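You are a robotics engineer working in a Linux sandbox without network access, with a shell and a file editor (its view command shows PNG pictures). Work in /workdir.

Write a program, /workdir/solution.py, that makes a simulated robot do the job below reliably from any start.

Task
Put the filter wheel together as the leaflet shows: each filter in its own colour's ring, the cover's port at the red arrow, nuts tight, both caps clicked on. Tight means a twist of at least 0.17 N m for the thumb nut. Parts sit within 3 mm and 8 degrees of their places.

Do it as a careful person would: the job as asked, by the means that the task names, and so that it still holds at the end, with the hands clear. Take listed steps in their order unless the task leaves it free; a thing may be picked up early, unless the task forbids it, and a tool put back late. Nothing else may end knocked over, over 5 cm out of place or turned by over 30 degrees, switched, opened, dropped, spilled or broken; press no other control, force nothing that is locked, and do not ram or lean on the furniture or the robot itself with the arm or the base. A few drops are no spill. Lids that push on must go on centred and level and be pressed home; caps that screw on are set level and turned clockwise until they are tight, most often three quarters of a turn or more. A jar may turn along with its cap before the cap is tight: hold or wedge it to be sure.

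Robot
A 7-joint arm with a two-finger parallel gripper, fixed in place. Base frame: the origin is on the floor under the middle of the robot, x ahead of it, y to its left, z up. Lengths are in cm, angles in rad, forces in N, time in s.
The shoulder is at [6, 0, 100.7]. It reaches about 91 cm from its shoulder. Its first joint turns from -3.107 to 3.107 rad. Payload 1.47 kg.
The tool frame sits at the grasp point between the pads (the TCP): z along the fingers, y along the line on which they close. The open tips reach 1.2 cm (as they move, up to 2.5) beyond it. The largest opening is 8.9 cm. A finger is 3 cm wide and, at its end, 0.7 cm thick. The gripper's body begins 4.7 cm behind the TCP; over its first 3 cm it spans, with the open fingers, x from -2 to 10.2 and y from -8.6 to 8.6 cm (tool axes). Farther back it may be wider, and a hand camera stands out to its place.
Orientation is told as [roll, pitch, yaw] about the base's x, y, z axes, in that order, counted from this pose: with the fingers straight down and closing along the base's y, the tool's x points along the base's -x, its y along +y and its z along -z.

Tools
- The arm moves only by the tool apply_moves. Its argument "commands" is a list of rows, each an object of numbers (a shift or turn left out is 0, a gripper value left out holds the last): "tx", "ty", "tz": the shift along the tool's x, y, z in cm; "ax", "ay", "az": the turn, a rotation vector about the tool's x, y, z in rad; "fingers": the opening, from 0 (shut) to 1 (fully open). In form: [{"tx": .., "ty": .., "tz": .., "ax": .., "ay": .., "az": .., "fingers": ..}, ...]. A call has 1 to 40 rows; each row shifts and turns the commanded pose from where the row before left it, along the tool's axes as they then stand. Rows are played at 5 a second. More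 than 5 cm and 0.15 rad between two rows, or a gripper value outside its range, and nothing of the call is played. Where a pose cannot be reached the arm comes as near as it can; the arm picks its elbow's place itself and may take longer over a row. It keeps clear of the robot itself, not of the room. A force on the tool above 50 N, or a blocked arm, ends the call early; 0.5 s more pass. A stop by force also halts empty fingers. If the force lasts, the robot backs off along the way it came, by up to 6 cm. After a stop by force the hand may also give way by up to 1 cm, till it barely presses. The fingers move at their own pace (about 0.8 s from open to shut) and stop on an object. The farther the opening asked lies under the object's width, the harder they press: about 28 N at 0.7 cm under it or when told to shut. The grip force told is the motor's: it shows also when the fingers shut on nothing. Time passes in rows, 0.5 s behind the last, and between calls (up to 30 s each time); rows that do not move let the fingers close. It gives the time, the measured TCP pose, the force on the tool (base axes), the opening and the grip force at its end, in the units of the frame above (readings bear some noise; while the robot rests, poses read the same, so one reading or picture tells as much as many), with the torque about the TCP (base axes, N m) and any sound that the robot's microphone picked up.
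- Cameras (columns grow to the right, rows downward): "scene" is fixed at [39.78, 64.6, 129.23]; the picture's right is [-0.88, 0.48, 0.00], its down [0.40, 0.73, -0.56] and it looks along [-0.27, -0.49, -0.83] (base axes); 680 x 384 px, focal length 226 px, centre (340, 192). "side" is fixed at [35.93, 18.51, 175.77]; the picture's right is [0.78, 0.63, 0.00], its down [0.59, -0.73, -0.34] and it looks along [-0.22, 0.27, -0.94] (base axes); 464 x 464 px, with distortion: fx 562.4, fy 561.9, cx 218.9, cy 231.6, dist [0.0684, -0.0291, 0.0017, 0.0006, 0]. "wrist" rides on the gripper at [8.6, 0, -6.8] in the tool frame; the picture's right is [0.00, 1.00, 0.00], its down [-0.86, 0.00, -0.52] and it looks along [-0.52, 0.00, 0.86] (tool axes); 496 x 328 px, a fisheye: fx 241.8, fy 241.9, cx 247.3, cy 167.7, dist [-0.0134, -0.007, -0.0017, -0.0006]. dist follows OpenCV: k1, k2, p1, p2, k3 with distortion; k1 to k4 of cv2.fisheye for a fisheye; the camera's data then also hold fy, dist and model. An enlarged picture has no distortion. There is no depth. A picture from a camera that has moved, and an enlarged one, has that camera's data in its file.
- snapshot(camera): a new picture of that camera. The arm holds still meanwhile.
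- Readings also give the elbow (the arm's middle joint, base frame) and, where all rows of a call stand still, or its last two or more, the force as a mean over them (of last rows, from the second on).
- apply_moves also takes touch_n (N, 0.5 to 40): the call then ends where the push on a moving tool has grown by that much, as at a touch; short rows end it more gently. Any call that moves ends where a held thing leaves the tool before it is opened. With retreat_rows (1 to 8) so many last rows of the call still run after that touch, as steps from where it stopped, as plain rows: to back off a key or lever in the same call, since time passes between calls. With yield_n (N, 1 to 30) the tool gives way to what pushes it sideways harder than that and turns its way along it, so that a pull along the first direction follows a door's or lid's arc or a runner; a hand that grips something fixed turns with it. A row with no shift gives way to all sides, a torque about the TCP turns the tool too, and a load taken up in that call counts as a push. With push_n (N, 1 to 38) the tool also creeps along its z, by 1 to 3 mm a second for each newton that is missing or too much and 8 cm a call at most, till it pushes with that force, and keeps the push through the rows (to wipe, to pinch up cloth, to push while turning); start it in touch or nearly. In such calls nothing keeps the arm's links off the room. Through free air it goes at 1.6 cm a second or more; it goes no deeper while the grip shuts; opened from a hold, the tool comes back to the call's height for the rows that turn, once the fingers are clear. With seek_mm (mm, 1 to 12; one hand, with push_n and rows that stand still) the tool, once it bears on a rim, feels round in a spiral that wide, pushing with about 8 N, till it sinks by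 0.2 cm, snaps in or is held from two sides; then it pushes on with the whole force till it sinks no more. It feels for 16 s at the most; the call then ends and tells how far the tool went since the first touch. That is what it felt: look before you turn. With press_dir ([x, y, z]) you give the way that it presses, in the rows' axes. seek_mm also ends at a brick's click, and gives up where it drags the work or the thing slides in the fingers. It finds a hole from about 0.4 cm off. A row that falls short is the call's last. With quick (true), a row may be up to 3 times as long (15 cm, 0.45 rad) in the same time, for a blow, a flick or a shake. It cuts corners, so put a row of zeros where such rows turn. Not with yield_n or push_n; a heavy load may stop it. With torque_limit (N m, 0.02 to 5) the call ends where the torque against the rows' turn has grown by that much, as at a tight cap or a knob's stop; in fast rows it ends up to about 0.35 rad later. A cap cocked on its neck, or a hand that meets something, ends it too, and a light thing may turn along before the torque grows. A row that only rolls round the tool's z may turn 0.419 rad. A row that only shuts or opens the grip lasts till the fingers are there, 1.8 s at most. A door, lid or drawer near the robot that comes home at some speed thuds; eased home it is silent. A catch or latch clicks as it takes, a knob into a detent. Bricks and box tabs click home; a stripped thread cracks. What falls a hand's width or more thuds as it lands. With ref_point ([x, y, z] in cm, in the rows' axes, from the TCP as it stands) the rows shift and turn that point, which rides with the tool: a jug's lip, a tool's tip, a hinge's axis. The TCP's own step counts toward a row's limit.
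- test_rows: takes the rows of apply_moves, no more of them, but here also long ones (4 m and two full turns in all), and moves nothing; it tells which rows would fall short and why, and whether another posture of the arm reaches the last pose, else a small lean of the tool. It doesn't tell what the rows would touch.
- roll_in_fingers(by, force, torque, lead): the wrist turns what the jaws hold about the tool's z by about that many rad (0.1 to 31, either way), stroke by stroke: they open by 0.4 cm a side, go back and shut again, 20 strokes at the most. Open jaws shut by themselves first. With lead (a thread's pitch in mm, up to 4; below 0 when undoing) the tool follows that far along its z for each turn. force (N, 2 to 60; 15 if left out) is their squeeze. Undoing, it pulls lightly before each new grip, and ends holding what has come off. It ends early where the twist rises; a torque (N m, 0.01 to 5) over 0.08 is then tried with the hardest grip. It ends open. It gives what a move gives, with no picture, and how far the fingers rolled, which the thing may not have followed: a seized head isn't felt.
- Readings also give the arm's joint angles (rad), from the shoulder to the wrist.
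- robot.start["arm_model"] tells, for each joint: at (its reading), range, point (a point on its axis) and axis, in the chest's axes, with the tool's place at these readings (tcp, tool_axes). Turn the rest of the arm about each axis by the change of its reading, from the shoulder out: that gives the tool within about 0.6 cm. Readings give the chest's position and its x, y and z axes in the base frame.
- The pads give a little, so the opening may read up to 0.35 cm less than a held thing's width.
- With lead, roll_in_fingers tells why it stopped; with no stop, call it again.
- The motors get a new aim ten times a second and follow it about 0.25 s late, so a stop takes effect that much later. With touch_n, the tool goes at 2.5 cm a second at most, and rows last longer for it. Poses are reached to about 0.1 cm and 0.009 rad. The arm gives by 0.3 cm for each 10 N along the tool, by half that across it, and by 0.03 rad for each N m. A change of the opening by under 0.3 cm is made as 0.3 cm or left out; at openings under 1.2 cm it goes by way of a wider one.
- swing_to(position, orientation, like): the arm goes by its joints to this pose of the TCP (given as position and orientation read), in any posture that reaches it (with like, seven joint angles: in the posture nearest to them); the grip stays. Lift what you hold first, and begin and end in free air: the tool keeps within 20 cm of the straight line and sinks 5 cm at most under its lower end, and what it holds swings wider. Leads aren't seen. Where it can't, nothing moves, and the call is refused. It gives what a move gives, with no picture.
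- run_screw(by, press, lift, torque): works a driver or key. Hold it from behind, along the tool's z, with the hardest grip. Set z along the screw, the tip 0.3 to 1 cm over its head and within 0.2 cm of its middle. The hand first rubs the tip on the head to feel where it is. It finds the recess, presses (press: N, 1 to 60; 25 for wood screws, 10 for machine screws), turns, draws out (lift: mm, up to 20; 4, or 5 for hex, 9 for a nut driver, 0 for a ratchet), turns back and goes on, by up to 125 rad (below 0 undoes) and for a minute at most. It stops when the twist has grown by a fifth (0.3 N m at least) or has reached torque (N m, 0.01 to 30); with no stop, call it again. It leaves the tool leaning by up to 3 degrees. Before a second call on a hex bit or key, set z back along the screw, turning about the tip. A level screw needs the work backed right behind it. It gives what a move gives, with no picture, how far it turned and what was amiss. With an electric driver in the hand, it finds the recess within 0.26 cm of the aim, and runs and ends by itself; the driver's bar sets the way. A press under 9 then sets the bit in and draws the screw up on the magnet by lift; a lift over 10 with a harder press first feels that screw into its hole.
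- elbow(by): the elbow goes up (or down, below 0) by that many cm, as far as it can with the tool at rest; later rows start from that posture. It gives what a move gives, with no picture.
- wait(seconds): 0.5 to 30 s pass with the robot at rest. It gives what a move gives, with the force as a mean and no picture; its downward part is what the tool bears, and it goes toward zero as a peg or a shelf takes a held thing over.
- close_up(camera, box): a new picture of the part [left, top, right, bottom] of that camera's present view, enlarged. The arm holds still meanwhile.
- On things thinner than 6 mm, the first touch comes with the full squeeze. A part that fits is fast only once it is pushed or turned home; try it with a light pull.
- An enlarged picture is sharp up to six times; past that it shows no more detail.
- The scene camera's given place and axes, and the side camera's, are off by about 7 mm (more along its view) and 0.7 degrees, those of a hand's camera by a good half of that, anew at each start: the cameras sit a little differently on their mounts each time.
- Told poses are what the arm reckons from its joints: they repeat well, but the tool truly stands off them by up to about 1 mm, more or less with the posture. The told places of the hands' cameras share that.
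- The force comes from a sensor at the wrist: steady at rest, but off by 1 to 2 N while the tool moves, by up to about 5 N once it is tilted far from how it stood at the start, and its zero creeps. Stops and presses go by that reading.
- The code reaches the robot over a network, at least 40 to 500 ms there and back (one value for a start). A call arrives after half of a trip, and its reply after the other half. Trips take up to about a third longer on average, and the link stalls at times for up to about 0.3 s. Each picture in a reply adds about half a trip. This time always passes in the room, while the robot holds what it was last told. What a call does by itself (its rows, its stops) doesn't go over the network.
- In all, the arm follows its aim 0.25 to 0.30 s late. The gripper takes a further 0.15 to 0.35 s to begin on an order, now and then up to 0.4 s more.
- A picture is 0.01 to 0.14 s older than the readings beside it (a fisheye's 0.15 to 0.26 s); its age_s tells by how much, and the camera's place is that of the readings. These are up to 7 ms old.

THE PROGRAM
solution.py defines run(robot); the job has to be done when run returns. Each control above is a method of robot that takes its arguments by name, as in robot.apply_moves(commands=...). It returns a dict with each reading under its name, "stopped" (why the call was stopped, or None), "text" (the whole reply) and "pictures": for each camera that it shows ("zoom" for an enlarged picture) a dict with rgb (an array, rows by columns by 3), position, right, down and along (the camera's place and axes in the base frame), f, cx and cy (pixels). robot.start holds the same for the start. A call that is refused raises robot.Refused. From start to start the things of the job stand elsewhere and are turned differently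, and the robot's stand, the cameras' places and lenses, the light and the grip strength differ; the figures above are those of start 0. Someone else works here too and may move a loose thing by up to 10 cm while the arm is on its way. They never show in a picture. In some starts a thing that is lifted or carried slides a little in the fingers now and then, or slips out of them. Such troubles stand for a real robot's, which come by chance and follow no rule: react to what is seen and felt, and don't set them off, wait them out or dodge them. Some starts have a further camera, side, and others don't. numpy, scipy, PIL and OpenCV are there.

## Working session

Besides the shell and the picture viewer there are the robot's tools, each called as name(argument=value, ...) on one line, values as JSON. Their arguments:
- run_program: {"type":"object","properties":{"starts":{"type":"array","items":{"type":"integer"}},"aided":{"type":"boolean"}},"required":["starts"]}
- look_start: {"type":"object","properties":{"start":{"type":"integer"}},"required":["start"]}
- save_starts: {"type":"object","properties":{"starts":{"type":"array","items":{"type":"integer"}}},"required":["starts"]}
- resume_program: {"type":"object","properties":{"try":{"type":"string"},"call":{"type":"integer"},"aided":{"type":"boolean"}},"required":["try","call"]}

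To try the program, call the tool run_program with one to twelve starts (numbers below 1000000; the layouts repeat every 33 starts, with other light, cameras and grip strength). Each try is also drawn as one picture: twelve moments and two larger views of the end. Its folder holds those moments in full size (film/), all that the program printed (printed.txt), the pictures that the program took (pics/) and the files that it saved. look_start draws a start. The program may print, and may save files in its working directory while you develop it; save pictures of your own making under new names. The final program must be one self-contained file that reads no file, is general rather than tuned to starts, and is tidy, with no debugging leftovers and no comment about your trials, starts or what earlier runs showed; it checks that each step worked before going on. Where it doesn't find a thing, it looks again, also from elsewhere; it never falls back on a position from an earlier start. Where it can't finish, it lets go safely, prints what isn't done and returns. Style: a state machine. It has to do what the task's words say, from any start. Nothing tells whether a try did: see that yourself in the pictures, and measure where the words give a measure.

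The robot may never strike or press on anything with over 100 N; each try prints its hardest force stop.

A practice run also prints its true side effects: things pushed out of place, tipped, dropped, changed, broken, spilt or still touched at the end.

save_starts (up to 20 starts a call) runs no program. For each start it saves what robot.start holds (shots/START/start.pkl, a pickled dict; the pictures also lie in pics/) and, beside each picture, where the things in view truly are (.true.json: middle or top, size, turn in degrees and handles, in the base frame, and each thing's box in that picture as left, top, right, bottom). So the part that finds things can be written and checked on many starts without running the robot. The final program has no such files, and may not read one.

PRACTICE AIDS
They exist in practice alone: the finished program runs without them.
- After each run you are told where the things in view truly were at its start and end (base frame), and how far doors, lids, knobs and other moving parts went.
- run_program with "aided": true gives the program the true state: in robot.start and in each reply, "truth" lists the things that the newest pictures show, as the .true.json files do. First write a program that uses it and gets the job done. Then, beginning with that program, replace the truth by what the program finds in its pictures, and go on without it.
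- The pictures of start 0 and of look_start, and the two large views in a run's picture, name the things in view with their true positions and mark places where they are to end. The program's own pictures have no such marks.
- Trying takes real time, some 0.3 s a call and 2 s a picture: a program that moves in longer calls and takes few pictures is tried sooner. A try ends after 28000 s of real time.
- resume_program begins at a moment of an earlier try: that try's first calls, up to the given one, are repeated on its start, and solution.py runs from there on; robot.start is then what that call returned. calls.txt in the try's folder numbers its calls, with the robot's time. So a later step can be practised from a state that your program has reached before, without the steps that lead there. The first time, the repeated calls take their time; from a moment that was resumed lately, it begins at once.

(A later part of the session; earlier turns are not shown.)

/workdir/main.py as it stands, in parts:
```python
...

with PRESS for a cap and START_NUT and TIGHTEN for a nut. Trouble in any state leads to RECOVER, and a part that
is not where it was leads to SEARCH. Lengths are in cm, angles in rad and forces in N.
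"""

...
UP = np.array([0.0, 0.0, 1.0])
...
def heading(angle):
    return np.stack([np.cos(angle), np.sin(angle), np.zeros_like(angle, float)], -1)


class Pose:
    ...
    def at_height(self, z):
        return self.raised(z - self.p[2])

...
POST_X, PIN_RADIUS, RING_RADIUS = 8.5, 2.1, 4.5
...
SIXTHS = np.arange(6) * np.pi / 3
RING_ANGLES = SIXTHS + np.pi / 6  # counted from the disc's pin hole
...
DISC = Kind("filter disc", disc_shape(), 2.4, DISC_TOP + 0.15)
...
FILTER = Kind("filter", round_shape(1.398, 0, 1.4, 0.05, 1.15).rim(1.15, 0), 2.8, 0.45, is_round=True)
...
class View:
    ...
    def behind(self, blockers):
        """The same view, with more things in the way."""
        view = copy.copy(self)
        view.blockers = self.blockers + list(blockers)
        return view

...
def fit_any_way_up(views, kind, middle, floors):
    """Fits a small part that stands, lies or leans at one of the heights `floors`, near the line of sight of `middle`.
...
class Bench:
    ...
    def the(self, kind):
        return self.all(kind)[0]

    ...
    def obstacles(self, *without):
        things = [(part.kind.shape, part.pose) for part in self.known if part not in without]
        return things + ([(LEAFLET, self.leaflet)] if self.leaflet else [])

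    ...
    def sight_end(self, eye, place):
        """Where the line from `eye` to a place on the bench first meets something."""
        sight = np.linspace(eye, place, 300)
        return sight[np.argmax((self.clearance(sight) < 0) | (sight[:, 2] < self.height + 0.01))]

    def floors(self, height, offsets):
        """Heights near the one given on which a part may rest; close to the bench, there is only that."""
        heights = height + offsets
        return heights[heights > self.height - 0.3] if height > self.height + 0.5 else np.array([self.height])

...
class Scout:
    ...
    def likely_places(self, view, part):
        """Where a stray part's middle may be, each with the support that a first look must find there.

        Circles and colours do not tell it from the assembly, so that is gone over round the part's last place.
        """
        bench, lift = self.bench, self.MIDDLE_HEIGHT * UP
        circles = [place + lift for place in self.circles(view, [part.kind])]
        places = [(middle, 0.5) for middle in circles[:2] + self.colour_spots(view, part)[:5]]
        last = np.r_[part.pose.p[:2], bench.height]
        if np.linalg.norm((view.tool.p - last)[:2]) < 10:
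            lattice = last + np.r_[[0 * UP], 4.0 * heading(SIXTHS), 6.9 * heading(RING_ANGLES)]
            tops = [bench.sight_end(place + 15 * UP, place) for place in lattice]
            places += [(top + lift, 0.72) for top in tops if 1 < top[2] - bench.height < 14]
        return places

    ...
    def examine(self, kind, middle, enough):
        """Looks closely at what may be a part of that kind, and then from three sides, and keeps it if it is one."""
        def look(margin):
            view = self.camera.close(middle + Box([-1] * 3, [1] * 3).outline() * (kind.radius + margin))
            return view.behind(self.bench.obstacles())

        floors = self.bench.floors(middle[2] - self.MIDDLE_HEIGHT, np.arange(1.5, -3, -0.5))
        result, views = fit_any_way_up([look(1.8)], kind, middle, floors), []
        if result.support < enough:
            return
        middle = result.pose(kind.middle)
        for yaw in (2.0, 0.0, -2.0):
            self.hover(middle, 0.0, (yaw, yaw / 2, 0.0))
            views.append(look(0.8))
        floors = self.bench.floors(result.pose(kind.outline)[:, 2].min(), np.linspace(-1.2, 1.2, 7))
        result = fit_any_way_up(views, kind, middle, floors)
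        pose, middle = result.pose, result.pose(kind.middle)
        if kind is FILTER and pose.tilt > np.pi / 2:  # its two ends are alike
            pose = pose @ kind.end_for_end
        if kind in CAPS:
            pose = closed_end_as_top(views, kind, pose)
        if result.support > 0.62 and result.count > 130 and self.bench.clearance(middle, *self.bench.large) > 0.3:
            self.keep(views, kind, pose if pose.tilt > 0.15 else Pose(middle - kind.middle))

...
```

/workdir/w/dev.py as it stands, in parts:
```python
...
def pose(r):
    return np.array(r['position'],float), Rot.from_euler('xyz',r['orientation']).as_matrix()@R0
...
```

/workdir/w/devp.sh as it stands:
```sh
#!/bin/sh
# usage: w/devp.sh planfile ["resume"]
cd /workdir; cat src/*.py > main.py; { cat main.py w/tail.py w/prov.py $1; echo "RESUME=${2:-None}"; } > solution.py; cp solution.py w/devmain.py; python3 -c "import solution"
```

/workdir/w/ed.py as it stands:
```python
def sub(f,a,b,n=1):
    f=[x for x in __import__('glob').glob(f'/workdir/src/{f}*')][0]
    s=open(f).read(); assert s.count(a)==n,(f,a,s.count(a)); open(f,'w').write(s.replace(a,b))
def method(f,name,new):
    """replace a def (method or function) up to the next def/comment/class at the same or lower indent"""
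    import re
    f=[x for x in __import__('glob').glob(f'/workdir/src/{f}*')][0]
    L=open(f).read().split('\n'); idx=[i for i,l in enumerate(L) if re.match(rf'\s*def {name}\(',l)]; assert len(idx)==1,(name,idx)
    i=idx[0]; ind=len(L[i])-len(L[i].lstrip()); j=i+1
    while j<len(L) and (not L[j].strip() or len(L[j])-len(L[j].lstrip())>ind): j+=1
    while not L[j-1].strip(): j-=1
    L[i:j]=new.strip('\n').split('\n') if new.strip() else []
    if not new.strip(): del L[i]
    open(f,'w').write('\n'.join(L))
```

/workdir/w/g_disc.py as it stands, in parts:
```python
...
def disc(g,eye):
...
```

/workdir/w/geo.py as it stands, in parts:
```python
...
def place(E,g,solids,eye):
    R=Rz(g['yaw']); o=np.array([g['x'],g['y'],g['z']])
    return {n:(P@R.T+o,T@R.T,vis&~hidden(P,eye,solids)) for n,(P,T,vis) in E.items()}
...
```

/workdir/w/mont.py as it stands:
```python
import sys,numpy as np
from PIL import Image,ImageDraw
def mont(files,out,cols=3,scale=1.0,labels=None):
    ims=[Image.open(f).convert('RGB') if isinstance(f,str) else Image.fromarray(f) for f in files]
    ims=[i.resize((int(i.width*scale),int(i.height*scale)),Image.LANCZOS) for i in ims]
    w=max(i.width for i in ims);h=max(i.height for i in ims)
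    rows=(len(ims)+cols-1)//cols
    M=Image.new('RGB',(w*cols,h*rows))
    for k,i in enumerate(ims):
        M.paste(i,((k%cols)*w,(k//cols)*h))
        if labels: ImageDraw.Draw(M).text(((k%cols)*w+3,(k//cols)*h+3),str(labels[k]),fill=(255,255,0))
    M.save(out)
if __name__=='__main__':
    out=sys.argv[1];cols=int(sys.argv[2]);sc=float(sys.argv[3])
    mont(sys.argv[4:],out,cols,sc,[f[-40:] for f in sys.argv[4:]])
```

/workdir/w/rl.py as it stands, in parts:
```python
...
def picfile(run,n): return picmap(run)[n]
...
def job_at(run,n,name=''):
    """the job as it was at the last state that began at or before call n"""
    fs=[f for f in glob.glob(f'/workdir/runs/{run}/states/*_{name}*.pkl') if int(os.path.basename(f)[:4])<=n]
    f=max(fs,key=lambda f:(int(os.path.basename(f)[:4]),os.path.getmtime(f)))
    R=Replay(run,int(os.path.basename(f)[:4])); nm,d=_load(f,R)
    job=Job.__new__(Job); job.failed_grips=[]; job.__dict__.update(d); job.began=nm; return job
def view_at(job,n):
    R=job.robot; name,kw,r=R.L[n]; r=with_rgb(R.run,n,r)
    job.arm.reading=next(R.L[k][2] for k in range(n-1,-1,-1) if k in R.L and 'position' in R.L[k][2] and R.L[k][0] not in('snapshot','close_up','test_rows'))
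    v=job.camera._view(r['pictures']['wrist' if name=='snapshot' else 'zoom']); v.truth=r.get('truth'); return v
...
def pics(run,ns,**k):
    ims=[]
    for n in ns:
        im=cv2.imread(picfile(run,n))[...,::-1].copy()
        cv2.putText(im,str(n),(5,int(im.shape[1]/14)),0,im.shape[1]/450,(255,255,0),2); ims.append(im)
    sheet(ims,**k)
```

```bash
cd /workdir; cat w/rl.py; grep -n -B3 "from \[52.15 19.3 " runs/032_start26/trace.txt | cut -c1-220; grep -n -B3 "from \[52.57 19.27" runs/032_start26/trace.txt | cut -c1-220; sed -n '/^def fit_any_way_up/,/^def closed_end/p' src/30_vision.py; sed -n '/^def stencil_of/,/^def fit_any_way_up/p' src/30_vision.py; ls runs/032_start26 runs/032_start26/states | head -40
```

```text
"""load a dev run: calls, views, states"""
import sys,pickle,glob,os,json; sys.path[:0]=['/workdir','/workdir/w']
import numpy as np, cv2
exec(open('/workdir/main.py').read()); exec(open('/workdir/w/tail.py').read()); RESUME=None
from mont import mont
def calls(run):
    f=open(f'/workdir/runs/{run}/log.pkl','rb'); L={}
    while True:
        try: n,name,kw,r=pickle.load(f)
        except (EOFError,pickle.UnpicklingError): return L
        if not isinstance(r,str): L[n]=(name,kw,r)
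import functools
@functools.lru_cache(None)
def picmap(run):
    ns=[n for n,(name,kw,r) in calls(run).items() if name in('snapshot','close_up')]
    fs=sorted((f for f in glob.glob(f'/workdir/runs/{run}/pics/*_[zw]*.png') if int(os.path.basename(f).split('_')[0])>0),key=lambda f:int(os.path.basename(f).split('_')[0]))
    if len(fs)!=len(ns): print('pic count',len(fs),len(ns))
    return dict(zip(ns[::-1],fs[::-1]))
def picfile(run,n): return picmap(run)[n]
def with_rgb(run,n,r):
    if r.get('pictures'):
        r=dict(r); r['pictures']={k:dict(p) for k,p in r['pictures'].items()}
        for k,p in r['pictures'].items():
            fs=[picfile(run,n)] if n in picmap(run) else glob.glob(f'/workdir/runs/{run}/pics/000_{k}.png')
            p['rgb']=cv2.imread(fs[0])[...,::-1].copy() if fs else np.zeros(p['shape'],np.uint8)
    return r
class Replay:
    class Refused(Exception): pass
    def __init__(s,run,n):
        s.run,s.L,s.n=run,calls(run),n; s.start=with_rgb(run,0,s.L[min(s.L)][2])
    def __getattr__(s,name):
        def call(**kw):
            s.n+=1; was,_,r=s.L[s.n]
            assert was==name,(s.n,was,name)
            return with_rgb(s.run,s.n,r)
        return call
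def job_at(run,n,name=''):
    """the job as it was at the last state that began at or before call n"""
    fs=[f for f in glob.glob(f'/workdir/runs/{run}/states/*_{name}*.pkl') if int(os.path.basename(f)[:4])<=n]
    f=max(fs,key=lambda f:(int(os.path.basename(f)[:4]),os.path.getmtime(f)))
    R=Replay(run,int(os.path.basename(f)[:4])); nm,d=_load(f,R)
    job=Job.__new__(Job); job.failed_grips=[]; job.__dict__.update(d); job.began=nm; return job
def view_at(job,n):
    R=job.robot; name,kw,r=R.L[n]; r=with_rgb(R.run,n,r)
    job.arm.reading=next(R.L[k][2] for k in range(n-1,-1,-1) if k in R.L and 'position' in R.L[k][2] and R.L[k][0] not in('snapshot','close_up','test_rows'))
    v=job.camera._view(r['pictures']['wrist' if name=='snapshot' else 'zoom']); v.truth=r.get('truth'); return v
def sheet(ims,cols=3,w=420,out='/workdir/w/a.png'):
    ims=[cv2.resize(i,(w,int(w*i.shape[0]/i.shape[1])),interpolation=cv2.INTER_AREA) for i in ims]
    rows=[]
    for k in range(0,len(ims),cols):
        r=ims[k:k+cols]; h=max(i.shape[0] for i in r)
        rows.append(np.hstack([np.pad(i,((0,h-i.shape[0]),(0,0),(0,0))) for i in r]+[np.zeros((h,w,3),np.uint8)]*(cols-len(r))))
    cv2.imwrite(out,np.vstack(rows)[...,::-1])
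def pics(run,ns,**k):
    ims=[]
    for n in ns:
        im=cv2.imread(picfile(run,n))[...,::-1].copy()
        cv2.putText(im,str(n),(5,int(im.shape[1]/14)),0,im.shape[1]/450,(255,255,0),2); ims.append(im)
    sheet(ims,**k)
452-  #299 test_rows {}  (5s)
453-  #300 apply_moves[6]  t=959.6 p=[52.17, 19.31, 96.17] o=[-0.005, -0.002, -2.566] F=[0.21, 0.16, 1.39] w=3.79/0.1 j=[-0.85  0.52  1.46  1.9  -0.54  1.24  0.21]  (1s)
454-  #301 close_up {'box': [200, 73, 306, 185]}  (2s)
455:      any_way[1] filter from [52.15 19.3  80.12] s=0.68 n=125 mid=[50.64 18.28 80.55] tilt=0.42
654-  #464 test_rows {}  (13s)
655-  #465 apply_moves[17]  t=1670.7 p=[52.59, 19.27, 96.1] o=[-0.002, 0.0, -2.564] F=[0.28, 0.54, 1.84] w=4.07/0.1 j=[-0.8   1.08  1.77  1.83 -1.05  1.62  0.51]  (3s)
656-  #466 close_up {'box': [199, 74, 306, 185]}  (2s)
657:      any_way[1] filter from [52.57 19.27 80.12] s=0.83 n=104 mid=[53.85 21.31 79.88] tilt=0.03
def fit_any_way_up(views, kind, middle, floors):
    """Fits a small part that stands, lies or leans at one of the heights `floors`, near the line of sight of `middle`.

    More edges borne out count for more.
    """
    def merit(result):
        return result.score * result.count ** 0.5

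    def rough(pose):
        rise, lean = 0.3 * (len(views) > 1 or len(floors) > 1), 0.1 * (abs(np.sin(2 * pose.tilt)) > 0.1)
        return fit(views, kind.shape, pose, (0.5, 0.5, rise, lean, lean, 0.2), (0.35, 0.2, 0.12))

    def refined(pose):
        """Each view is judged with a little play of its own, for the arm's error."""
        pose = fit(views, kind.shape, pose, [0.3] * 3 + [0.1] * 3, (0.15, 0.1, 0.07)).pose
        fits = [fit([view], kind.shape, pose, [0.06] * 3 + [0.02] * 3, (0.1, 0.05)) for view in views]
        return Fit(pose, np.concatenate([each.misses for each in fits]), sum(each.count for each in fits))

    likeliest = sorted(map(rough, locate_any_way_up(views, kind, middle, floors)), key=merit)[-10:]
    return max((refined(result.pose @ end) for result in likeliest for end in (Pose(), kind.end_for_end)), key=merit)


def closed_end_as_top(views, kind, pose):
def stencil_of(edges, half, grain):
    """Edge points (place and tangent) as a pattern to lay on an edge plan, `half` grains each way."""
    column, row = (np.round(edges[:, 0, :2] / grain).astype(int) + half).T
    stencil = np.zeros((2 * half + 1, 2 * half + 1, 2), np.float32)
    np.add.at(stencil, (row, column), heading(2 * np.arctan2(edges[:, 1, 1], edges[:, 1, 0]))[:, :2])
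    return stencil


def locate(view, shapes, centre, span, grain, most=1):
    """Searches `span` cm around `centre` for the level edges of any of the shapes; gives peaks."""
    edges = [shape.rows[~shape.rows[:, 3].any(1), :2] for shape in shapes]
    half = int(max(np.abs(rows[:, 0, :2]).max() for rows in edges) / grain) + 2
    heights = np.concatenate(edges)[:, 0, 2]
    bands = [np.round(rows[:, 0, 2] - heights.min()) for rows in edges]
    planes = {band: heights[np.concatenate(bands) == band].mean() for band in np.unique(np.concatenate(bands))}
    plans = {band: view.edge_plan(centre + z * UP, span + half * grain, grain) for band, z in planes.items()}
    scores = [sum(cv2.matchTemplate(plans[band], stencil_of(rows[levels == band], half, grain), cv2.TM_CCORR)
                  for band in np.unique(levels)) / len(rows) for rows, levels in zip(edges, bands)]
    return peaks(scores, centre, grain, most)


def locate_any_way_up(views, kind, middle, floors):
    """Searches near the line of sight of `middle` for a small part that rests at one of the heights `floors`.

    For each way that it may be tipped this gives the likeliest pose, and for a standing part one on each floor.
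    """
    @functools.lru_cache(None)
    def plans(rise):
        return [view.edge_plan(middle + rise * rays.mean(0), SEARCH_SPAN + half * grain, grain) for view in views]

    def scores(rise, stencils):
        return sum(cv2.matchTemplate(plan, stencil, cv2.TM_CCORR) for plan, stencil in zip(plans(rise), stencils))

    rays, grain = np.array([view.camera.p - middle for view in views]), 0.12
    rays /= rays[:, 2:]
    half = int(np.hypot(kind.radius, kind.height / 2) * np.linalg.norm(rays, axis=1).max() / grain) + 2
    for tilt in np.linspace(0, np.pi, 9):
        for axis in heading(np.linspace(0, 2 * np.pi, int(1 + 23 * np.sin(tilt)), endpoint=False)):
            pose = Pose(R=turn(tilt * axis)) @ Pose(-kind.middle)
            edges = [kind.shape.edges(pose.inv(view.camera.p - middle))[:, :2] @ pose.R.T + [pose.p, 0 * UP]
                     for view in views]
            stencils = [stencil_of(rows - rows[..., 2:] * ray, half, grain) for rows, ray in zip(edges, rays)]
            rises = floors - middle[2] - pose(kind.outline)[:, 2].min()
            for choice in rises[:, None] if np.sin(tilt) < 0.1 else [rises]:
                _, place, index = peaks([scores(round(4 * rise) / 4, stencils) for rise in choice], middle, grain, 1)[0]
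                yield pose.shifted(place + choice[index] * rays.mean(0))


def locate_leaning(view, shape, yaws, centre, most):
    """Searches around `centre` for a shape that may lean any way by up to 45 degrees; gives the likeliest poses."""
    shapes, found = [shape.at(upright((0, 0, 0), yaw)) for yaw in yaws], []
    tips = [0.22 * ring * heading(angle) for ring in range(4) for angle in np.arange(0, 6.2, np.pi / (3 * ring + 0.5))]
    for tip, rise in itertools.product(tips, np.arange(-7.0, 7.1, 2.0)):
        plane = Pose(centre, turn(tip)) @ Pose(rise * UP)
        score, place, index = locate(view.within(plane), shapes, 0 * UP, 11.0, 0.45)[0]
        found.append((score, plane @ upright(place, yaws[index])))
    return [pose for _, pose in sorted(found, key=lambda peak: -peak[0]) if abs(pose.p[2] - centre[2]) < 5.5][:most]


def tint(colours):
    """Colours without their brightness: the direction tells the hue and the length the saturation."""
    red, green, blue = np.moveaxis(np.asarray(colours, float), -1, 0)
    return np.stack([red - (green + blue) / 2, 0.87 * (green - blue)], -1) / (np.max(colours, -1)[..., None] + 8)


def own_tint(colours):
    """The tint of a painted face, taken from the spots that glare has washed out least."""
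    tints = tint(colours)
    strength = np.linalg.norm(tints, axis=1)
    return np.median(tints[strength >= np.median(strength)], axis=0)


def tint_of(views, kind, pose):
    """The tint of a small part, from the faces of it that look towards the camera."""
    out = heading(np.linspace(0, 2 * np.pi, 60))
    ends = 0.91 * kind.radius * out
    points = pose(np.r_[ends + kind.core[0], ends + kind.height * UP, kind.radius * out + kind.middle])
    normals = np.r_[0 * out - UP, 0 * out + UP, out] @ pose.R.T
    facing = [(unit(view.camera.p - points) * normals).sum(1) for view in views]
    colours = np.concatenate([view.colours(points[cos > 0.85 * cos.max()]) for view, cos in zip(views, facing)])
    return own_tint(colours) if len(colours) > 10 else None


def locate_colour(view, colour, radius, centre, span, most):
    """Searches `span` cm around `centre` for spots of that tint and radius which stand out; gives peaks."""
    grain = 0.2
    flat, seen = view.plan(centre, span, grain)
    around = cv2.medianBlur(flat.astype(np.uint8), 2 * int(2.5 * radius / grain) + 1)
    stands_out = np.minimum(np.linalg.norm(flat - around, axis=2) / (0.4 * around.mean(2) + 5), 1)
    alike = seen * stands_out * np.exp(-np.sum((tint(flat) - colour) ** 2, 2) / 0.1)
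    spot, surround = (cv2.GaussianBlur(alike, (0, 0), size * radius / grain) for size in (0.6, 1.6))
    return peaks([spot - surround], centre, grain, most)


def locate_leaflet(views, centre, bench_tint, paper_tint):
    """Seeks the leaflet's foot: bare bench before it and beside its ends, paper behind it. Gives (score, pose)."""
    grain, half, span = 0.5, 54, 55
    contrast, bare = np.linalg.norm(paper_tint - bench_tint), []
    for view in views:
        flat, seen = view.plan(centre, span + half * grain, grain)
        to_paper, to_bench = (np.linalg.norm(tint(flat) - other, axis=2) for other in (paper_tint, bench_tint))
        bare.append(np.where(seen, np.clip(2 * (to_paper - to_bench) / contrast, -1, 1), -9))
    bare = np.max(bare, 0)
    bare = np.where(bare < -1, 0, bare).astype(np.float32)
    steps = np.arange(-half, half + 1) * grain
    cells = np.stack([*np.meshgrid(steps, steps), np.zeros((len(steps),) * 2)], -1)
    yaws, scores = np.radians(np.arange(0, 360, 2)), []
    for yaw in yaws:
        x, y, _ = np.moveaxis(upright((0, 0, 0), -yaw)(cells), -1, 0)
        beyond = np.abs(x) - Tent.HALF_WIDTH
        before, behind = (beyond < 0) & (y < 0) & (y > -3), (beyond < 0) & (y > 0) & (y < 3)
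        beside = (beyond > 0) & (beyond < 3) & (np.abs(y - 1) < 1)
        stencil = before / before.sum() - behind / behind.sum() + 0.6 * beside / beside.sum()
        scores.append(cv2.matchTemplate(bare, stencil.astype(np.float32), cv2.TM_CCORR))
    score, place, index = peaks(scores, centre, grain, 1)[0]
    return score, upright(place, yaws[index]) @ Pose((0, Tent.HALF_DEPTH, 0))


def calibrate_on_fingers(view, opening):
    """Shifts the camera's mount (in place) so that the fingers stand where the view shows them."""
    view.blockers, mount = [], view.mount
    shifts = itertools.product((-0.5, 0, 0.5), (-0.5, 0, 0.5), (-1, 0, 1))
    best = best_fit([view], finger_edges(opening), [view.tool @ Pose(mount.R @ shift) for shift in shifts],
                    (0.8, 0.8, 0.8, 0, 0, 0), reaches=(0.4, 0.25, 0.12, 0.05), prior=view.tool)
    if best.support > 0.7:
        mount.p = mount.p - view.tool.inv(best.pose.p)
    return best.support > 0.7


def calibrate_on_part(views, shape, poses):
    """Corrects the camera's mount (in place) from views of one resting part and its pose in each; gives the part's fit.

    The wrist turns between the views, which shows its axis. The fingertips' height is kept as it was found before.
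    """
    mount, pose = views[0].mount, poses[0]
    first, tips = Pose(mount.p, mount.R), 1.5 * UP
    slack = np.r_[50, 50, 50, 0.004, 0.004, 5, 0.05, 0.05, 0.002, [0.01] * 3]
    arm_error = np.diag(1 / np.square([0.01] * 3 + [0.0004] * 3))
    for reach in (0.1, 0.07, 0.05):
        matches = [view.match(shape, start, reach) for view, start in zip(views, poses)]
        for _ in range(4):
            change = mount @ first.inv
            normal = np.diag(1 / slack ** 2)
            push = normal @ np.r_[0, 0, 0, np.cross(pose.R[:, 2], UP), tips - change(tips), -turn_of(change.R)]
            for view, start, (own, normals, weights, _) in zip(views, poses, matches):
                weights = weights / (1 + view.misses(own, normals, start)[0] ** 2 * weights) * SHARED_ERROR
                miss, direction = view.misses(own, normals, pose)
                camera = np.c_[direction @ view.tool.R, np.cross(pose(own) - view.tool(tips), direction) @ view.tool.R]
                slopes = np.c_[direction, np.cross(own @ pose.R.T, direction), -camera]
                weighted = camera.T * weights
                shared = np.diag(weights) - weighted.T @ np.linalg.solve(weighted @ camera + arm_error, weighted)
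                normal += slopes.T @ shared @ slopes
                push -= slopes.T @ shared @ miss
            step = np.linalg.solve(normal, push)
            pose = Pose(pose.p + step[:3], turn(step[3:6]) @ pose.R)
            before = [view.camera for view in views]
            mount.p, mount.R = tips + step[6:9] + turn(step[9:]) @ (mount.p - tips), turn(step[9:]) @ mount.R
            poses = [view.camera @ old.inv @ start for view, old, start in zip(views, before, poses)]
        poses = [fit([view], shape, start, [1] * 3 + [0.05] * 3, (reach,)).pose for view, start in zip(views, poses)]
    return fit(views, shape, pose, (1, 1, 1, 0.004, 0.004, 0.1), (0.07,))


runs/032_start26:
calls.txt
film
film.png
log.pkl
pics
printed.txt
solution.py
states
trace.txt

runs/032_start26/states:
0000_survey.pkl
0026_read_disc.pkl
0035_read_base.pkl
0045_approach.pkl
0048_grasp.pkl
0053_carry.pkl
0054_align.pkl
0058_insert.pkl
0060_check.pkl
0062_approach.pkl
0062_finish_step.pkl
0065_grasp.pkl
0070_carry.pkl
0071_align.pkl
0075_insert.pkl
0076_press.pkl
0078_check.pkl
0080_approach.pkl
0080_finish_step.pkl
0083_grasp.pkl
0088_carry.pkl
0089_align.pkl
0094_insert.pkl
0096_check.pkl
0098_approach.pkl
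0098_finish_step.pkl
0101_grasp.pkl
0106_carry.pkl
```

```bash
cd /workdir; cat > w/z3.py <<'E'
exec(open('/workdir/w/rl.py').read())
run='032_start26'
job=job_at(run,200,'search')
b=job.bench; disc=b.the(DISC)
pk=disc.pose(RING_RADIUS*heading(RING_ANGLES)); print(pk.round(2))
ims=[]
for n in (301,466):
    v=view_at(job,n).behind(b.obstacles()); print([t for t in v.truth if 'filter'==t['name'].split()[-1] and t['centre'][2]>79.4][:1])
    ims.append(v.rgb.copy() if hasattr(v,'rgb') else cv2.imread(picfile(run,n))[...,::-1].copy())
    p=pk[np.linalg.norm(pk[:,:2]-[50.4,18.1],axis=1).argmin()]
    top=b.sight_end(p+15*UP,p*[1,1,0]+b.height*UP); mid=top+0.9*UP
    r=fit_any_way_up([v],FILTER,mid,b.floors(mid[2]-.9,np.arange(1.5,-3,-.5)))
    print(n,mid.round(2),round(r.support,2),r.count,r.pose(FILTER.middle).round(2),round(r.pose.tilt,2))
pics(run,[301,466],cols=2,w=500)
E
python3 w/z3.py
```

```text
[[52.37 25.48 78.52]
 [48.03 26.67 78.52]
 [44.83 23.51 78.52]
 [45.96 19.16 78.52]
 [50.3  17.96 78.52]
 [53.51 21.12 78.52]]
[{'name': 'camera filter', 'centre': [50.4, 18.1, 79.6], 'size': [2.8, 2.8, 1.4], 'yaw': 175.0, 'tilt': 28, 'foot_top_z': [78.1, 81.1]}]
301 [50.3  17.96 80.14] 0.73 126 [50.6  18.25 80.4 ] 0.42
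[{'name': 'camera filter', 'centre': [50.4, 18.1, 79.6], 'size': [2.8, 2.8, 1.4], 'yaw': 175.0, 'tilt': 28, 'foot_top_z': [78.1, 81.1]}]
466 [50.3  17.96 80.14] 1.0 114 [50.3  18.05 79.51] 0.48
```

View /workdir/w/a.png

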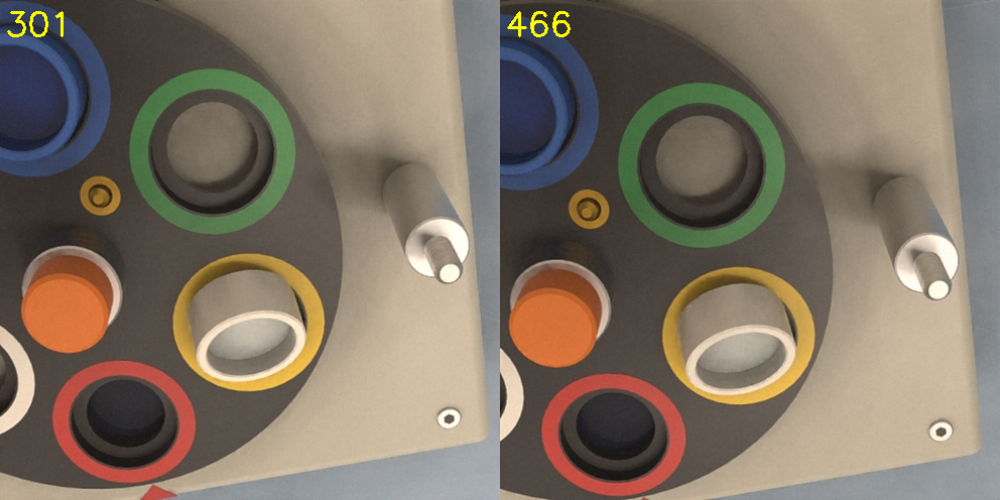

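```bash
cd /workdir; grep -c "== NUDGE" runs/032_start*/trace.txt; grep -n -A14 "== NUDGE" runs/032_start25/trace.txt | cut -c1-200 | sed 's/ j=\[[^]]*\]//' | head -60; grep -n "TROUBLE" -B8 runs/032_start25/trace.txt | grep -A9 -B9 "did not get" | cut -c1-220 | sed 's/ j=\[[^]]*\]//'
```

```text
runs/032_start13/trace.txt:0
runs/032_start19/trace.txt:0
runs/032_start23/trace.txt:0
runs/032_start25/trace.txt:0
runs/032_start26/trace.txt:0
runs/032_start27/trace.txt:0
--
232-      any_way[3] filter from [14.74 43.89 79.33] s=0.95 n=344 mid=[14.7 44.  79.5] tilt=0.71
233-== APPROACH @144 [filter 2] real 562s (calls 399s)
234-  #145 test_rows {}  (13s)
235-  #146 apply_moves[9]  t=339.0 p=[14.46, 44.04, 88.44] o=[-0.003, 0.6, 2.883] F=[0.52, 0.69, 0.2] w=4.08/0.0  (3s)
236-  #147 close_up {'box': [216, 186, 286, 256]}  (2s)
237-      confirm FILTER s=0.98 n=123 p=[14.18 44.11 78.94] yaw=-5.7 tilt=0.694
238-== GRASP @147 [filter 2] real 579s (calls 416s)
239-  #148 apply_moves[22] {'touch_n': 5.0} t=344.0 p=[13.64, 44.27, 82.31] o=[0.004, 0.611, 2.892] F=[-3.87, 0.36, 2.41] w=4.08/0.1 ['stopped in row 21: the force on the too
240:!! TROUBLE the arm did not get there: stopped in row 21: the force on the tool changed by as much as was asked; the commanded pose now lies on the row's line, as far along as the tool got
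--
325-      confirm FILTER s=0.98 n=124 p=[16.37 34.78 74.11] yaw=-0.0 tilt=0.000
326-  #203 apply_moves[8] {'touch_n': 5.0} t=481.8 p=[16.37, 34.84, 76.96] o=[-0.004, -0.005, -2.265] F=[0.31, 0.38, -0.28] w=3.96/0.0  (2s)
327-  #204 apply_moves[2]  t=483.4 p=[16.37, 34.84, 76.96] o=[-0.004, -0.005, -2.265] F=[0.3, 0.38, -0.17] w=2.76/24.5  (2s)
328-  #205 apply_moves[4] {'touch_n': 7.0} t=484.9 p=[16.39, 34.75, 77.94] o=[-0.003, -0.006, -2.264] F=[0.0, 0.3, -0.3] w=2.76/25.1  (2s)
329-== CARRY @205 [filter 5] real 790s (calls 571s) hold=[-0.03  0.    2.85] [-0.01 -0.   -2.27]
330-** DROP filter 5 frac 0.70 row 7/9
331-  #206 apply_moves[9]  t=487.6 p=[11.92, 44.65, 84.53] o=[-0.006, -0.014, -2.255] F=[0.7, 0.3, -0.4] w=3.44/0.2  (3s)
332-  #207 apply_moves[2]  t=489.2 p=[11.91, 44.69, 84.53] o=[-0.006, -0.014, -2.255] F=[0.39, 0.14, -0.21] w=0.0/19.8  (1s)
```

```bash
cd /workdir; python3 - <<'E'
exec(open('/workdir/w/ed.py').read())
sub('50','''        Circles and colours do not tell it from the assembly, so that is gone over round the part's last place.
''','''        Circles and colours do not tell it from the assembly, so the disc's pockets are gone over too, and whatever
        else of the assembly lies round the part's last place.
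''')
sub('50','''            lattice = last + np.r_[[0 * UP], 4.0 * heading(SIXTHS), 6.9 * heading(RING_ANGLES)]
            tops = [bench.sight_end(place + 15 * UP, place) for place in lattice]
            places += [(top + lift, 0.72) for top in tops if 1 < top[2] - bench.height < 14]
''','''            pockets = bench.the(DISC).pose.at_height(bench.height)(RING_RADIUS * heading(RING_ANGLES))
            lattice = last + np.r_[[0 * UP], 4.0 * heading(SIXTHS), 6.9 * heading(RING_ANGLES)]
            near = [place for place in np.r_[pockets, lattice] if np.linalg.norm(place - last) < 10]
            tops = [bench.sight_end(place + 15 * UP, place) for place in near]
            places += [(top + lift, 0.7) for top in tops if 1 < top[2] - bench.height < 14]
''')
sub('50','if result.support > 0.62 and result.count > 130','if result.support > 0.7 and result.count > 130')
sub('00','''with PRESS for a cap and START_NUT and TIGHTEN for a nut. Trouble in any state leads to RECOVER, and a part that
is not where it was leads to SEARCH. Lengths are in cm, angles in rad and forces in N.
''','''with PRESS for a cap, START_NUT and TIGHTEN for a nut, and TAMP for a part that is not quite home. Trouble in any
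state leads to RECOVER, then to REVIEW if the assembly may have been disturbed, and to SEARCH if the part is not
where it was. A part that lies too far off, tipped or hemmed in is first put right by BRING_NEARER, TURN_OVER or
NUDGE. Lengths are in cm, angles in rad and forces in N.
''')
E
grep -n "^==\|TROUBLE\|DROP" runs/031_start25/trace.txt | sed -n 20,60p | cut -c1-150; ls runs/031_start25/states | tr '\n' ' '; sed -n '/^def run/,$p' w/tail.py
```

```text
143:== SEARCH @86 [filter 1] real 397s (calls 192s)
159:== APPROACH @99 [filter 1] real 520s (calls 214s)
164:== GRASP @102 [filter 1] real 545s (calls 235s)
171:== CARRY @107 [filter 1] real 560s (calls 247s) hold=[-0.01 -0.    2.99] [-0.    0.   -1.57]
173:== ALIGN @108 [filter 1] real 569s (calls 253s) hold=[-0.01 -0.    2.99] [-0.    0.   -1.57]
182:== INSERT @112 [filter 1] real 579s (calls 262s) hold=[-0.03 -0.01  3.  ] [ 0.    0.   -1.57]
185:== CHECK @114 [filter 1] real 584s (calls 268s)
189:== FINISH_STEP @116 [filter 1] real 589s (calls 271s)
190:== APPROACH @116 [filter 2] real 589s (calls 271s)
195:== GRASP @119 [filter 2] real 599s (calls 277s)
202:== CARRY @124 [filter 2] real 616s (calls 291s) hold=[-0.   -0.    2.86] [-0.    0.   -2.27]
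203:** DROP filter 2 frac 0.55 row 13/15
206:!! TROUBLE the part has slipped out of the fingers
207:== RECOVER @126 [filter 2] real 625s (calls 299s)
210:== APPROACH @128 [filter 2] real 630s (calls 303s)
211:== REVIEW @128 [filter 2] real 630s (calls 303s)
216:== APPROACH @131 [filter 2] real 636s (calls 308s)
217:== SEARCH @131 [filter 2] real 636s (calls 308s)
233:== APPROACH @144 [filter 2] real 844s (calls 342s)
238:== GRASP @147 [filter 2] real 870s (calls 367s)
240:!! TROUBLE the arm did not get there: stopped in row 9: the force on the tool changed by as much as was asked; the commanded pose now lies on the 
241:== RECOVER @148 [filter 2] real 872s (calls 370s)
243:== APPROACH @149 [filter 2] real 875s (calls 372s)
248:== GRASP @152 [filter 2] real 881s (calls 377s)
250:!! TROUBLE the arm did not get there: stopped in row 17: the force on the tool changed by as much as was asked; the commanded pose now lies on the
251:== RECOVER @153 [filter 2] real 886s (calls 382s)
253:== APPROACH @154 [filter 2] real 888s (calls 384s)
259:== GRASP @157 [filter 2] real 899s (calls 393s)
261:!! TROUBLE the arm did not get there: stopped in row 15: the force on the tool changed by as much as was asked; the commanded pose now lies on the
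262:== RECOVER @158 [filter 2] real 904s (calls 397s)
264:== APPROACH @159 [filter 2] real 906s (calls 399s)
273:== GRASP @166 [filter 2] real 917s (calls 409s)
275:!! TROUBLE the arm did not get there: stopped in row 17: the force on the tool changed by as much as was asked; the commanded pose now lies on the
276:== RECOVER @167 [filter 2] real 921s (calls 413s)
279:== APPROACH @169 [filter 2] real 927s (calls 419s)
284:== GRASP @172 [filter 2] real 936s (calls 427s)
286:!! TROUBLE the arm did not get there: stopped in row 9: the force on the tool changed by as much as was asked; the commanded pose now lies on the 
287:== RECOVER @173 [filter 2] real 939s (calls 430s)
289:== APPROACH @174 [filter 2] real 941s (calls 432s)
294:== GRASP @177 [filter 2] real 950s (calls 440s)
296:!! TROUBLE the arm did not get there: stopped in row 14: the force on the tool changed by as much as was asked; the commanded pose now lies on the
0000_survey.pkl 0035_read_disc.pkl 0044_read_base.pkl 0054_approach.pkl 0057_grasp.pkl 0062_carry.pkl 0063_align.pkl 0067_insert.pkl 0069_check.pkl 0071_approach.pkl 0071_finish_step.pkl 0074_grasp.pkl 0079_carry.pkl 0081_recover.pkl 0083_approach.pkl 0083_review.pkl 0086_approach.pkl 0086_search.pkl 0099_approach.pkl 0102_grasp.pkl 0107_carry.pkl 0108_align.pkl 0112_insert.pkl 0114_check.pkl 0116_approach.pkl 0116_finish_step.pkl 0119_grasp.pkl 0124_carry.pkl 0126_recover.pkl 0128_approach.pkl 0128_review.pkl 0131_approach.pkl 0131_search.pkl 0144_approach.pkl 0147_grasp.pkl 0148_recover.pkl 0149_approach.pkl 0152_grasp.pkl 0153_recover.pkl 0154_approach.pkl 0157_grasp.pkl 0158_recover.pkl 0159_approach.pkl 0166_grasp.pkl 0167_recover.pkl 0169_approach.pkl 0172_grasp.pkl 0173_recover.pkl 0174_approach.pkl 0177_grasp.pkl 0178_recover.pkl 0179_approach.pkl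 0182_grasp.pkl 0183_recover.pkl 0184_approach.pkl 0191_grasp.pkl 0192_recover.pkl 0193_approach.pkl 0196_grasp.pkl 0197_recover.pkl 0198_approach.pkl 0202_grasp.pkl 0203_recover.pkl 0204_approach.pkl 0207_grasp.pkl 0208_retire.pkl def run(robot):
    import glob
    global RESUME
    if isinstance(RESUME,list):
        def gap(c):
            f=open(f'/workdir/runs/{c[0]}/log.pkl','rb')
            while True:
                n,_,_,r=pickle.load(f)
                if n==c[1] and isinstance(r,dict): return np.linalg.norm(np.array(r['position'])-robot.start['position'])+abs(r['time_s']-robot.start['time_s'])/100
        RESUME=min(RESUME,key=gap) if robot.start['time_s']>0 else None
    _TR[0]=open('trace.txt','w'); R=_R[0]=Logged(robot,RESUME[1] if RESUME else 0)
    try:
        if RESUME:
            name,d=_load(sorted(glob.glob(f'/workdir/runs/{RESUME[0]}/states/{RESUME[1]:04d}_{RESUME[2] if len(RESUME)>2 else ""}*'))[0],R)
            job=Job.__new__(Job); job.assembly_in_doubt=False; job.failed_grips=[]; job.__dict__.update(d); job.all_steps=getattr(job,'all_steps',job.steps); job.state=State[name.upper()]
        else: job=Job(R)
        job.run()
    except Exception: say(traceback.format_exc()); raise
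    finally: say(f'END real {time.time()-_T0:.0f}s calls {R.n}')
```

```bash
cd /workdir; cat > w/plan033.py <<'E'
CAP=1500
PLAN={}
E
sh w/devp.sh w/plan033.py "[('031_start25',154,'approach'),('032_start26',189,'search')]"
```

```text
(no output)
```

resume_program(try="031_start25", call=154, aided=true)

```text
start 25: the program crashed; ended at 357 s after 0 calls; force stops 0; side effects: none; picture: runs/033_start25/film.png
truly, at the start (base frame, cm): filter wheel base middle [8.0, 46.8, 78.6], turned 3.0 degrees; filter disc middle [-14.1, 36.8, 75.0], turned -94.0 degrees; camera filter middle [31.1, 43.9, 74.7], turned 110.0 degrees; camera filter middle [16.4, 34.8, 74.7], turned -23.0 degrees; camera filter middle [38.6, 34.9, 74.7], turned -157.0 degrees; camera filter middle [37.4, 53.3, 74.7], turned 162.0 degrees; camera filter middle [27.7, 36.8, 74.7], turned -168.0 degrees; camera filter middle [18.1, 59.1, 74.7], turned -178.0 degrees; wheel cover middle [-17.0, 57.2, 77.1], turned -149.0 degrees; shaft cap middle [24.7, 54.2, 74.6], turned 16.0 degrees; thumb nut middle [28.6, 61.9, 74.7], turned 46.0 degrees; thumb nut middle [36.5, 66.2, 74.7], turned -81.0 degrees; dust cap middle [11.5, 66.0, 74.6], turned -10.0 degrees
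truly, at the end (base frame, cm): filter wheel base middle [8.0, 46.8, 78.6], turned 3.0 degrees; filter disc middle [8.0, 46.8, 79.4], turned 4.0 degrees; camera filter middle [31.1, 43.9, 74.7], turned 110.0 degrees; camera filter middle [16.4, 34.8, 74.7], turned -23.0 degrees; camera filter middle [38.6, 34.9, 74.7], turned -157.0 degrees; camera filter middle [7.7, 51.4, 79.3], turned 174.0 degrees; camera filter middle [15.2, 44.8, 79.3], turned -140.0 degrees; camera filter middle [18.1, 59.1, 74.7], turned -178.0 degrees; wheel cover middle [-17.0, 57.2, 77.1], turned -149.0 degrees; shaft cap middle [24.7, 54.2, 74.6], turned 16.0 degrees; thumb nut middle [28.6, 61.9, 74.7], turned 46.0 degrees; thumb nut middle [36.5, 66.2, 74.7], turned -81.0 degrees; dust cap middle [11.5, 66.0, 74.6], turned -10.0 degrees; leaflet middle [6.3, 82.5, 87.3], turned -5.0 degrees
Traceback (most recent call last):
  File "solution.py", line 2243, in run
    RESUME=min(RESUME,key=gap) if robot.start['time_s']>0 else None
           ~~~^^^^^^^^^^^^^^^^
  File "solution.py", line 2242, in gap
    if n==c[1] and isinstance(r,dict): return np.linalg.norm(np.array(r['position'])-robot.start['position'])+abs(r['time_s']-robot.start['time_s'])/100
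                                                                      ~^^^^^^^^^^^^
KeyError: 'position'
```

```bash
cd /workdir; sed -n 150,157p runs/031_start25/calls.txt | cut -c1-120; sed -n 250,260p runs/031_start25/trace.txt | cut -c1-120; sh w/devp.sh w/plan033.py "('031_start25',154,'approach')"
```

```text
150 347.9 s test_rows
151 350.4 s apply_moves
152 350.5 s close_up
153 354.6 s apply_moves
154 356.4 s apply_moves
155 356.8 s test_rows
156 363.0 s apply_moves
157 363.1 s close_up
!! TROUBLE the arm did not get there: stopped in row 17: the force on the tool changed by as much as was asked; the comm
== RECOVER @153 [filter 2] real 886s (calls 382s)
  #154 apply_moves[6]  t=356.4 p=[13.14, 45.47, 88.44] o=[0.003, 0.613, 2.854] F=[0.17, 0.32, 0.14] w=4.08/0.0 j=[ 0.83 
== APPROACH @154 [filter 2] real 888s (calls 384s)
  #155 test_rows {}  (1s)
  #156 apply_moves[27]  t=363.0 p=[15.37, 44.72, 88.41] o=[0.002, 0.6, -0.288] F=[0.01, 0.13, -0.53] w=4.08/0.0 j=[ 2.92
  #157 close_up {'box': [216, 184, 286, 254]}  (3s)
      confirm FILTER s=0.68 n=124 p=[14.89 44.93 78.97] yaw=4.7 tilt=0.530
      confirm FILTER s=0.76 n=124 p=[14.91 44.93 78.92] yaw=3.2 tilt=0.540
== GRASP @157 [filter 2] real 899s (calls 393s)
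  #158 apply_moves[22] {'touch_n': 5.0} t=367.3 p=[17.21, 43.95, 84.81] o=[0.042, 0.559, -0.332] F=[-0.4, -0.7, 0.0] w=4
```

resume_program(try="031_start25", call=154, aided=true)

```text
start 25: the program ran to its end; ended at 890 s after 209 calls; force stops 0; side effects: none; picture: runs/034_start25/film.png
truly, at the start (base frame, cm): filter wheel base middle [8.0, 46.8, 78.6], turned 3.0 degrees; filter disc middle [-14.1, 36.8, 75.0], turned -94.0 degrees; camera filter middle [31.1, 43.9, 74.7], turned 110.0 degrees; camera filter middle [16.4, 34.8, 74.7], turned -23.0 degrees; camera filter middle [38.6, 34.9, 74.7], turned -157.0 degrees; camera filter middle [37.4, 53.3, 74.7], turned 162.0 degrees; camera filter middle [27.7, 36.8, 74.7], turned -168.0 degrees; camera filter middle [18.1, 59.1, 74.7], turned -178.0 degrees; wheel cover middle [-17.0, 57.2, 77.1], turned -149.0 degrees; shaft cap middle [24.7, 54.2, 74.6], turned 16.0 degrees; thumb nut middle [28.6, 61.9, 74.7], turned 46.0 degrees; thumb nut middle [36.5, 66.2, 74.7], turned -81.0 degrees; dust cap middle [11.5, 66.0, 74.6], turned -10.0 degrees
truly, at the end (base frame, cm): filter wheel base middle [8.0, 46.8, 78.6], turned 3.0 degrees; filter disc middle [8.0, 46.8, 79.4], turned 4.0 degrees; camera filter middle [31.1, 43.9, 74.7], turned 110.0 degrees; camera filter middle [12.0, 44.9, 79.3], turned 16.0 degrees; camera filter middle [11.8, 49.4, 79.3], turned -81.0 degrees; camera filter middle [7.7, 51.4, 79.3], turned 174.0 degrees; camera filter middle [4.0, 48.8, 79.3], turned -111.0 degrees; camera filter middle [18.1, 59.1, 74.7], turned -178.0 degrees; wheel cover middle [-17.0, 57.2, 77.1], turned -149.0 degrees; shaft cap middle [24.7, 54.2, 74.6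], turned 16.0 degrees; thumb nut middle [28.6, 61.9, 74.7], turned 46.0 degrees; thumb nut middle [36.5, 66.2, 74.7], turned -81.0 degrees; dust cap middle [11.5, 66.0, 74.6], turned -10.0 degrees; leaflet middle [6.3, 82.5, 87.3], turned -5.0 degrees
filter 5: the part has slipped out of the fingers
filter 6: the part has slipped out of the fingers
The filter wheel is put together.
```

```bash
cd /workdir; sed -n 1,48p runs/034_start25/trace.txt | grep -v "close_up\|test_rows" | sed 's/ j=\[[^]]*\]//' | cut -c1-190; sh w/devp.sh w/plan033.py "('032_start26',189,'search')"
```

```text
== APPROACH @154 [filter 2] real 1s (calls 0s)
== NUDGE @154 [filter 2] real 1s (calls 0s)
  #156 apply_moves[18]  t=362.8 p=[13.04, 46.06, 88.44] o=[0.0, 0.004, -2.093] F=[0.14, 0.3, -0.08] w=0.0/16.9  (4s)
  #157 apply_moves[16] {'touch_n': 5.0} t=366.6 p=[13.0, 45.99, 81.87] o=[0.0, 0.004, -2.093] F=[0.24, 0.36, -0.39] w=0.0/17.4  (3s)
  #158 apply_moves[10] {'touch_n': 4.0} t=369.3 p=[15.39, 44.68, 81.91] o=[-0.002, 0.004, -2.093] F=[0.2, 0.2, 0.1] w=0.0/16.9  (3s)
  #159 apply_moves[11]  t=372.1 p=[13.04, 46.0, 88.38] o=[0.0, 0.004, -2.093] F=[0.09, 0.15, -0.24] w=0.0/16.8  (3s)
== RECOVER @159 [filter 2] real 16s (calls 14s)
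  #160 apply_moves[2]  t=373.8 p=[13.05, 46.02, 88.37] o=[0.002, -0.002, -2.091] F=[0.16, 0.31, -0.37] w=3.8/0.1  (1s)
  #161 apply_moves[4]  t=375.2 p=[13.05, 46.02, 88.37] o=[0.002, -0.001, -2.093] F=[0.19, 0.26, -0.46] w=3.8/0.0  (2s)
== APPROACH @161 [filter 2] real 19s (calls 16s)
== REVIEW @161 [filter 2] real 19s (calls 16s)
  #163 apply_moves[9]  t=377.9 p=[7.98, 46.82, 93.16] o=[0.0, 0.002, -1.407] F=[0.44, 0.35, -0.06] w=3.8/0.0  (2s)
      confirm BASE s=0.87 n=311 p=[ 7.98 46.79 74.09] yaw=3.4 tilt=0.000
== APPROACH @164 [filter 2] real 23s (calls 20s)
== SEARCH @164 [filter 2] real 23s (calls 20s)
  #166 apply_moves[8]  t=380.6 p=[17.17, 43.6, 100.08] o=[0.002, -0.002, -1.635] F=[0.29, 0.37, 0.01] w=3.8/0.0  (2s)
  #167 snapshot {}  (2s)
      any_way[1] filter from [15.3  45.11 78.76] s=0.95 n=115 mid=[15.85 44.52 78.85] tilt=0.01
  #170 apply_moves[20]  t=393.9 p=[15.85, 44.5, 88.46] o=[-0.004, 0.0, 0.522] F=[0.42, 0.38, -0.24] w=3.8/0.1  (3s)
  #173 apply_moves[19]  t=398.7 p=[15.88, 44.54, 88.43] o=[0.002, 0.0, -1.474] F=[0.25, 0.22, -0.27] w=3.8/0.0  (3s)
  #176 apply_moves[19]  t=403.6 p=[15.86, 44.53, 88.46] o=[0.004, 0.002, 2.806] F=[0.29, 0.35, -0.53] w=3.8/0.0  (3s)
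      any_way[3] filter from [15.85 44.52 78.85] s=0.94 n=332 mid=[15.83 44.5  78.8 ] tilt=0.00
== APPROACH @177 [filter 2] real 83s (calls 45s)
  #179 apply_moves[9]  t=434.8 p=[16.78, 43.56, 88.45] o=[0.002, -0.201, 2.36] F=[0.39, 0.3, -0.22] w=4.08/0.1  (2s)
      confirm FILTER s=0.98 n=123 p=[15.86 44.49 78.13] yaw=-0.0 tilt=0.000
== GRASP @180 [filter 2] real 107s (calls 67s)
  #181 apply_moves[21] {'touch_n': 5.0} t=439.9 p=[16.91, 43.4, 81.58] o=[0.002, -0.201, 2.36] F=[0.29, 0.57, -0.18] w=4.08/0.0  (4s)
      confirm FILTER s=0.90 n=125 p=[15.86 44.5  78.13] yaw=0.0 tilt=0.000
  #183 apply_moves[8] {'touch_n': 5.0} t=443.1 p=[16.8, 43.55, 80.83] o=[0.002, -0.201, 2.36] F=[0.21, 0.67, -0.13] w=4.08/0.0  (2s)
  #184 apply_moves[2]  t=444.5 p=[16.8, 43.55, 80.83] o=[0.002, -0.201, 2.36] F=[0.2, 0.7, -0.16] w=2.76/23.2  (2s)
  #185 apply_moves[4] {'touch_n': 7.0} t=445.9 p=[16.84, 43.54, 81.82] o=[0.002, -0.201, 2.36] F=[0.1, 0.4, -0.5] w=2.76/24.1  (2s)
== TURN_OVER @185 [filter 2] real 120s (calls 79s) hold=[-0.77 -0.    2.91] [0.24 0.1  2.35]
  #186 apply_moves[20] {'touch_n': 7.0} t=450.6 p=[17.46, 42.86, 86.55] o=[0.002, -0.201, 2.36] F=[0.2, 0.3, -0.6] w=2.76/23.3  (6s)
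```

resume_program(try="032_start26", call=189, aided=true)

```text
start 26: the program ran to its end; ended at 1077 s after 164 calls; force stops 0; side effects: none; picture: runs/035_start26/film.png
truly, at the start (base frame, cm): filter wheel base middle [49.1, 22.3, 78.6], turned -45.0 degrees; filter disc middle [26.1, 29.1, 75.0], turned -20.0 degrees; camera filter middle [72.1, 6.1, 74.7], turned -175.0 degrees; camera filter middle [39.0, 10.4, 74.7], turned -99.0 degrees; camera filter middle [49.6, -2.4, 74.7], turned -54.0 degrees; camera filter middle [66.8, -5.1, 74.7], turned -73.0 degrees; camera filter middle [65.3, 10.6, 74.7], turned -28.0 degrees; camera filter middle [62.4, 4.6, 74.7], turned -110.0 degrees; wheel cover middle [37.3, 48.3, 77.1], turned -30.0 degrees; shaft cap middle [60.8, 12.5, 74.6], turned -45.0 degrees; thumb nut middle [68.9, 19.5, 74.7], turned -55.0 degrees; thumb nut middle [79.4, 12.7, 74.7], turned -8.0 degrees; dust cap middle [65.9, 28.9, 74.6], turned 111.0 degrees
truly, at the end (base frame, cm): filter wheel base middle [49.1, 22.3, 78.6], turned -45.0 degrees; filter disc middle [49.2, 22.3, 79.4], turned -45.0 degrees; camera filter middle [72.1, 6.1, 74.7], turned -175.0 degrees; camera filter middle [39.0, 10.4, 74.7], turned -99.0 degrees; camera filter middle [49.6, -2.4, 74.7], turned -54.0 degrees; camera filter middle [52.4, 25.5, 79.3], turned -68.0 degrees; camera filter middle [48.0, 26.7, 79.3], turned 72.0 degrees; camera filter middle [44.9, 23.5, 79.3], turned 43.0 degrees; wheel cover middle [37.3, 48.3, 77.1], turned -30.0 degrees; shaft cap middle [49.1, 22.3, 81.0], turned -41.0 degrees; thumb nut middle [68.9, 19.5, 74.7], turned -55.0 degrees; thumb nut middle [79.4, 12.7, 74.7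], turned -8.0 degrees; dust cap middle [65.9, 28.9, 74.6], turned 111.0 degrees; leaflet middle [71.6, 45.0, 87.3], turned -42.0 degrees
The filter wheel is put together.
```

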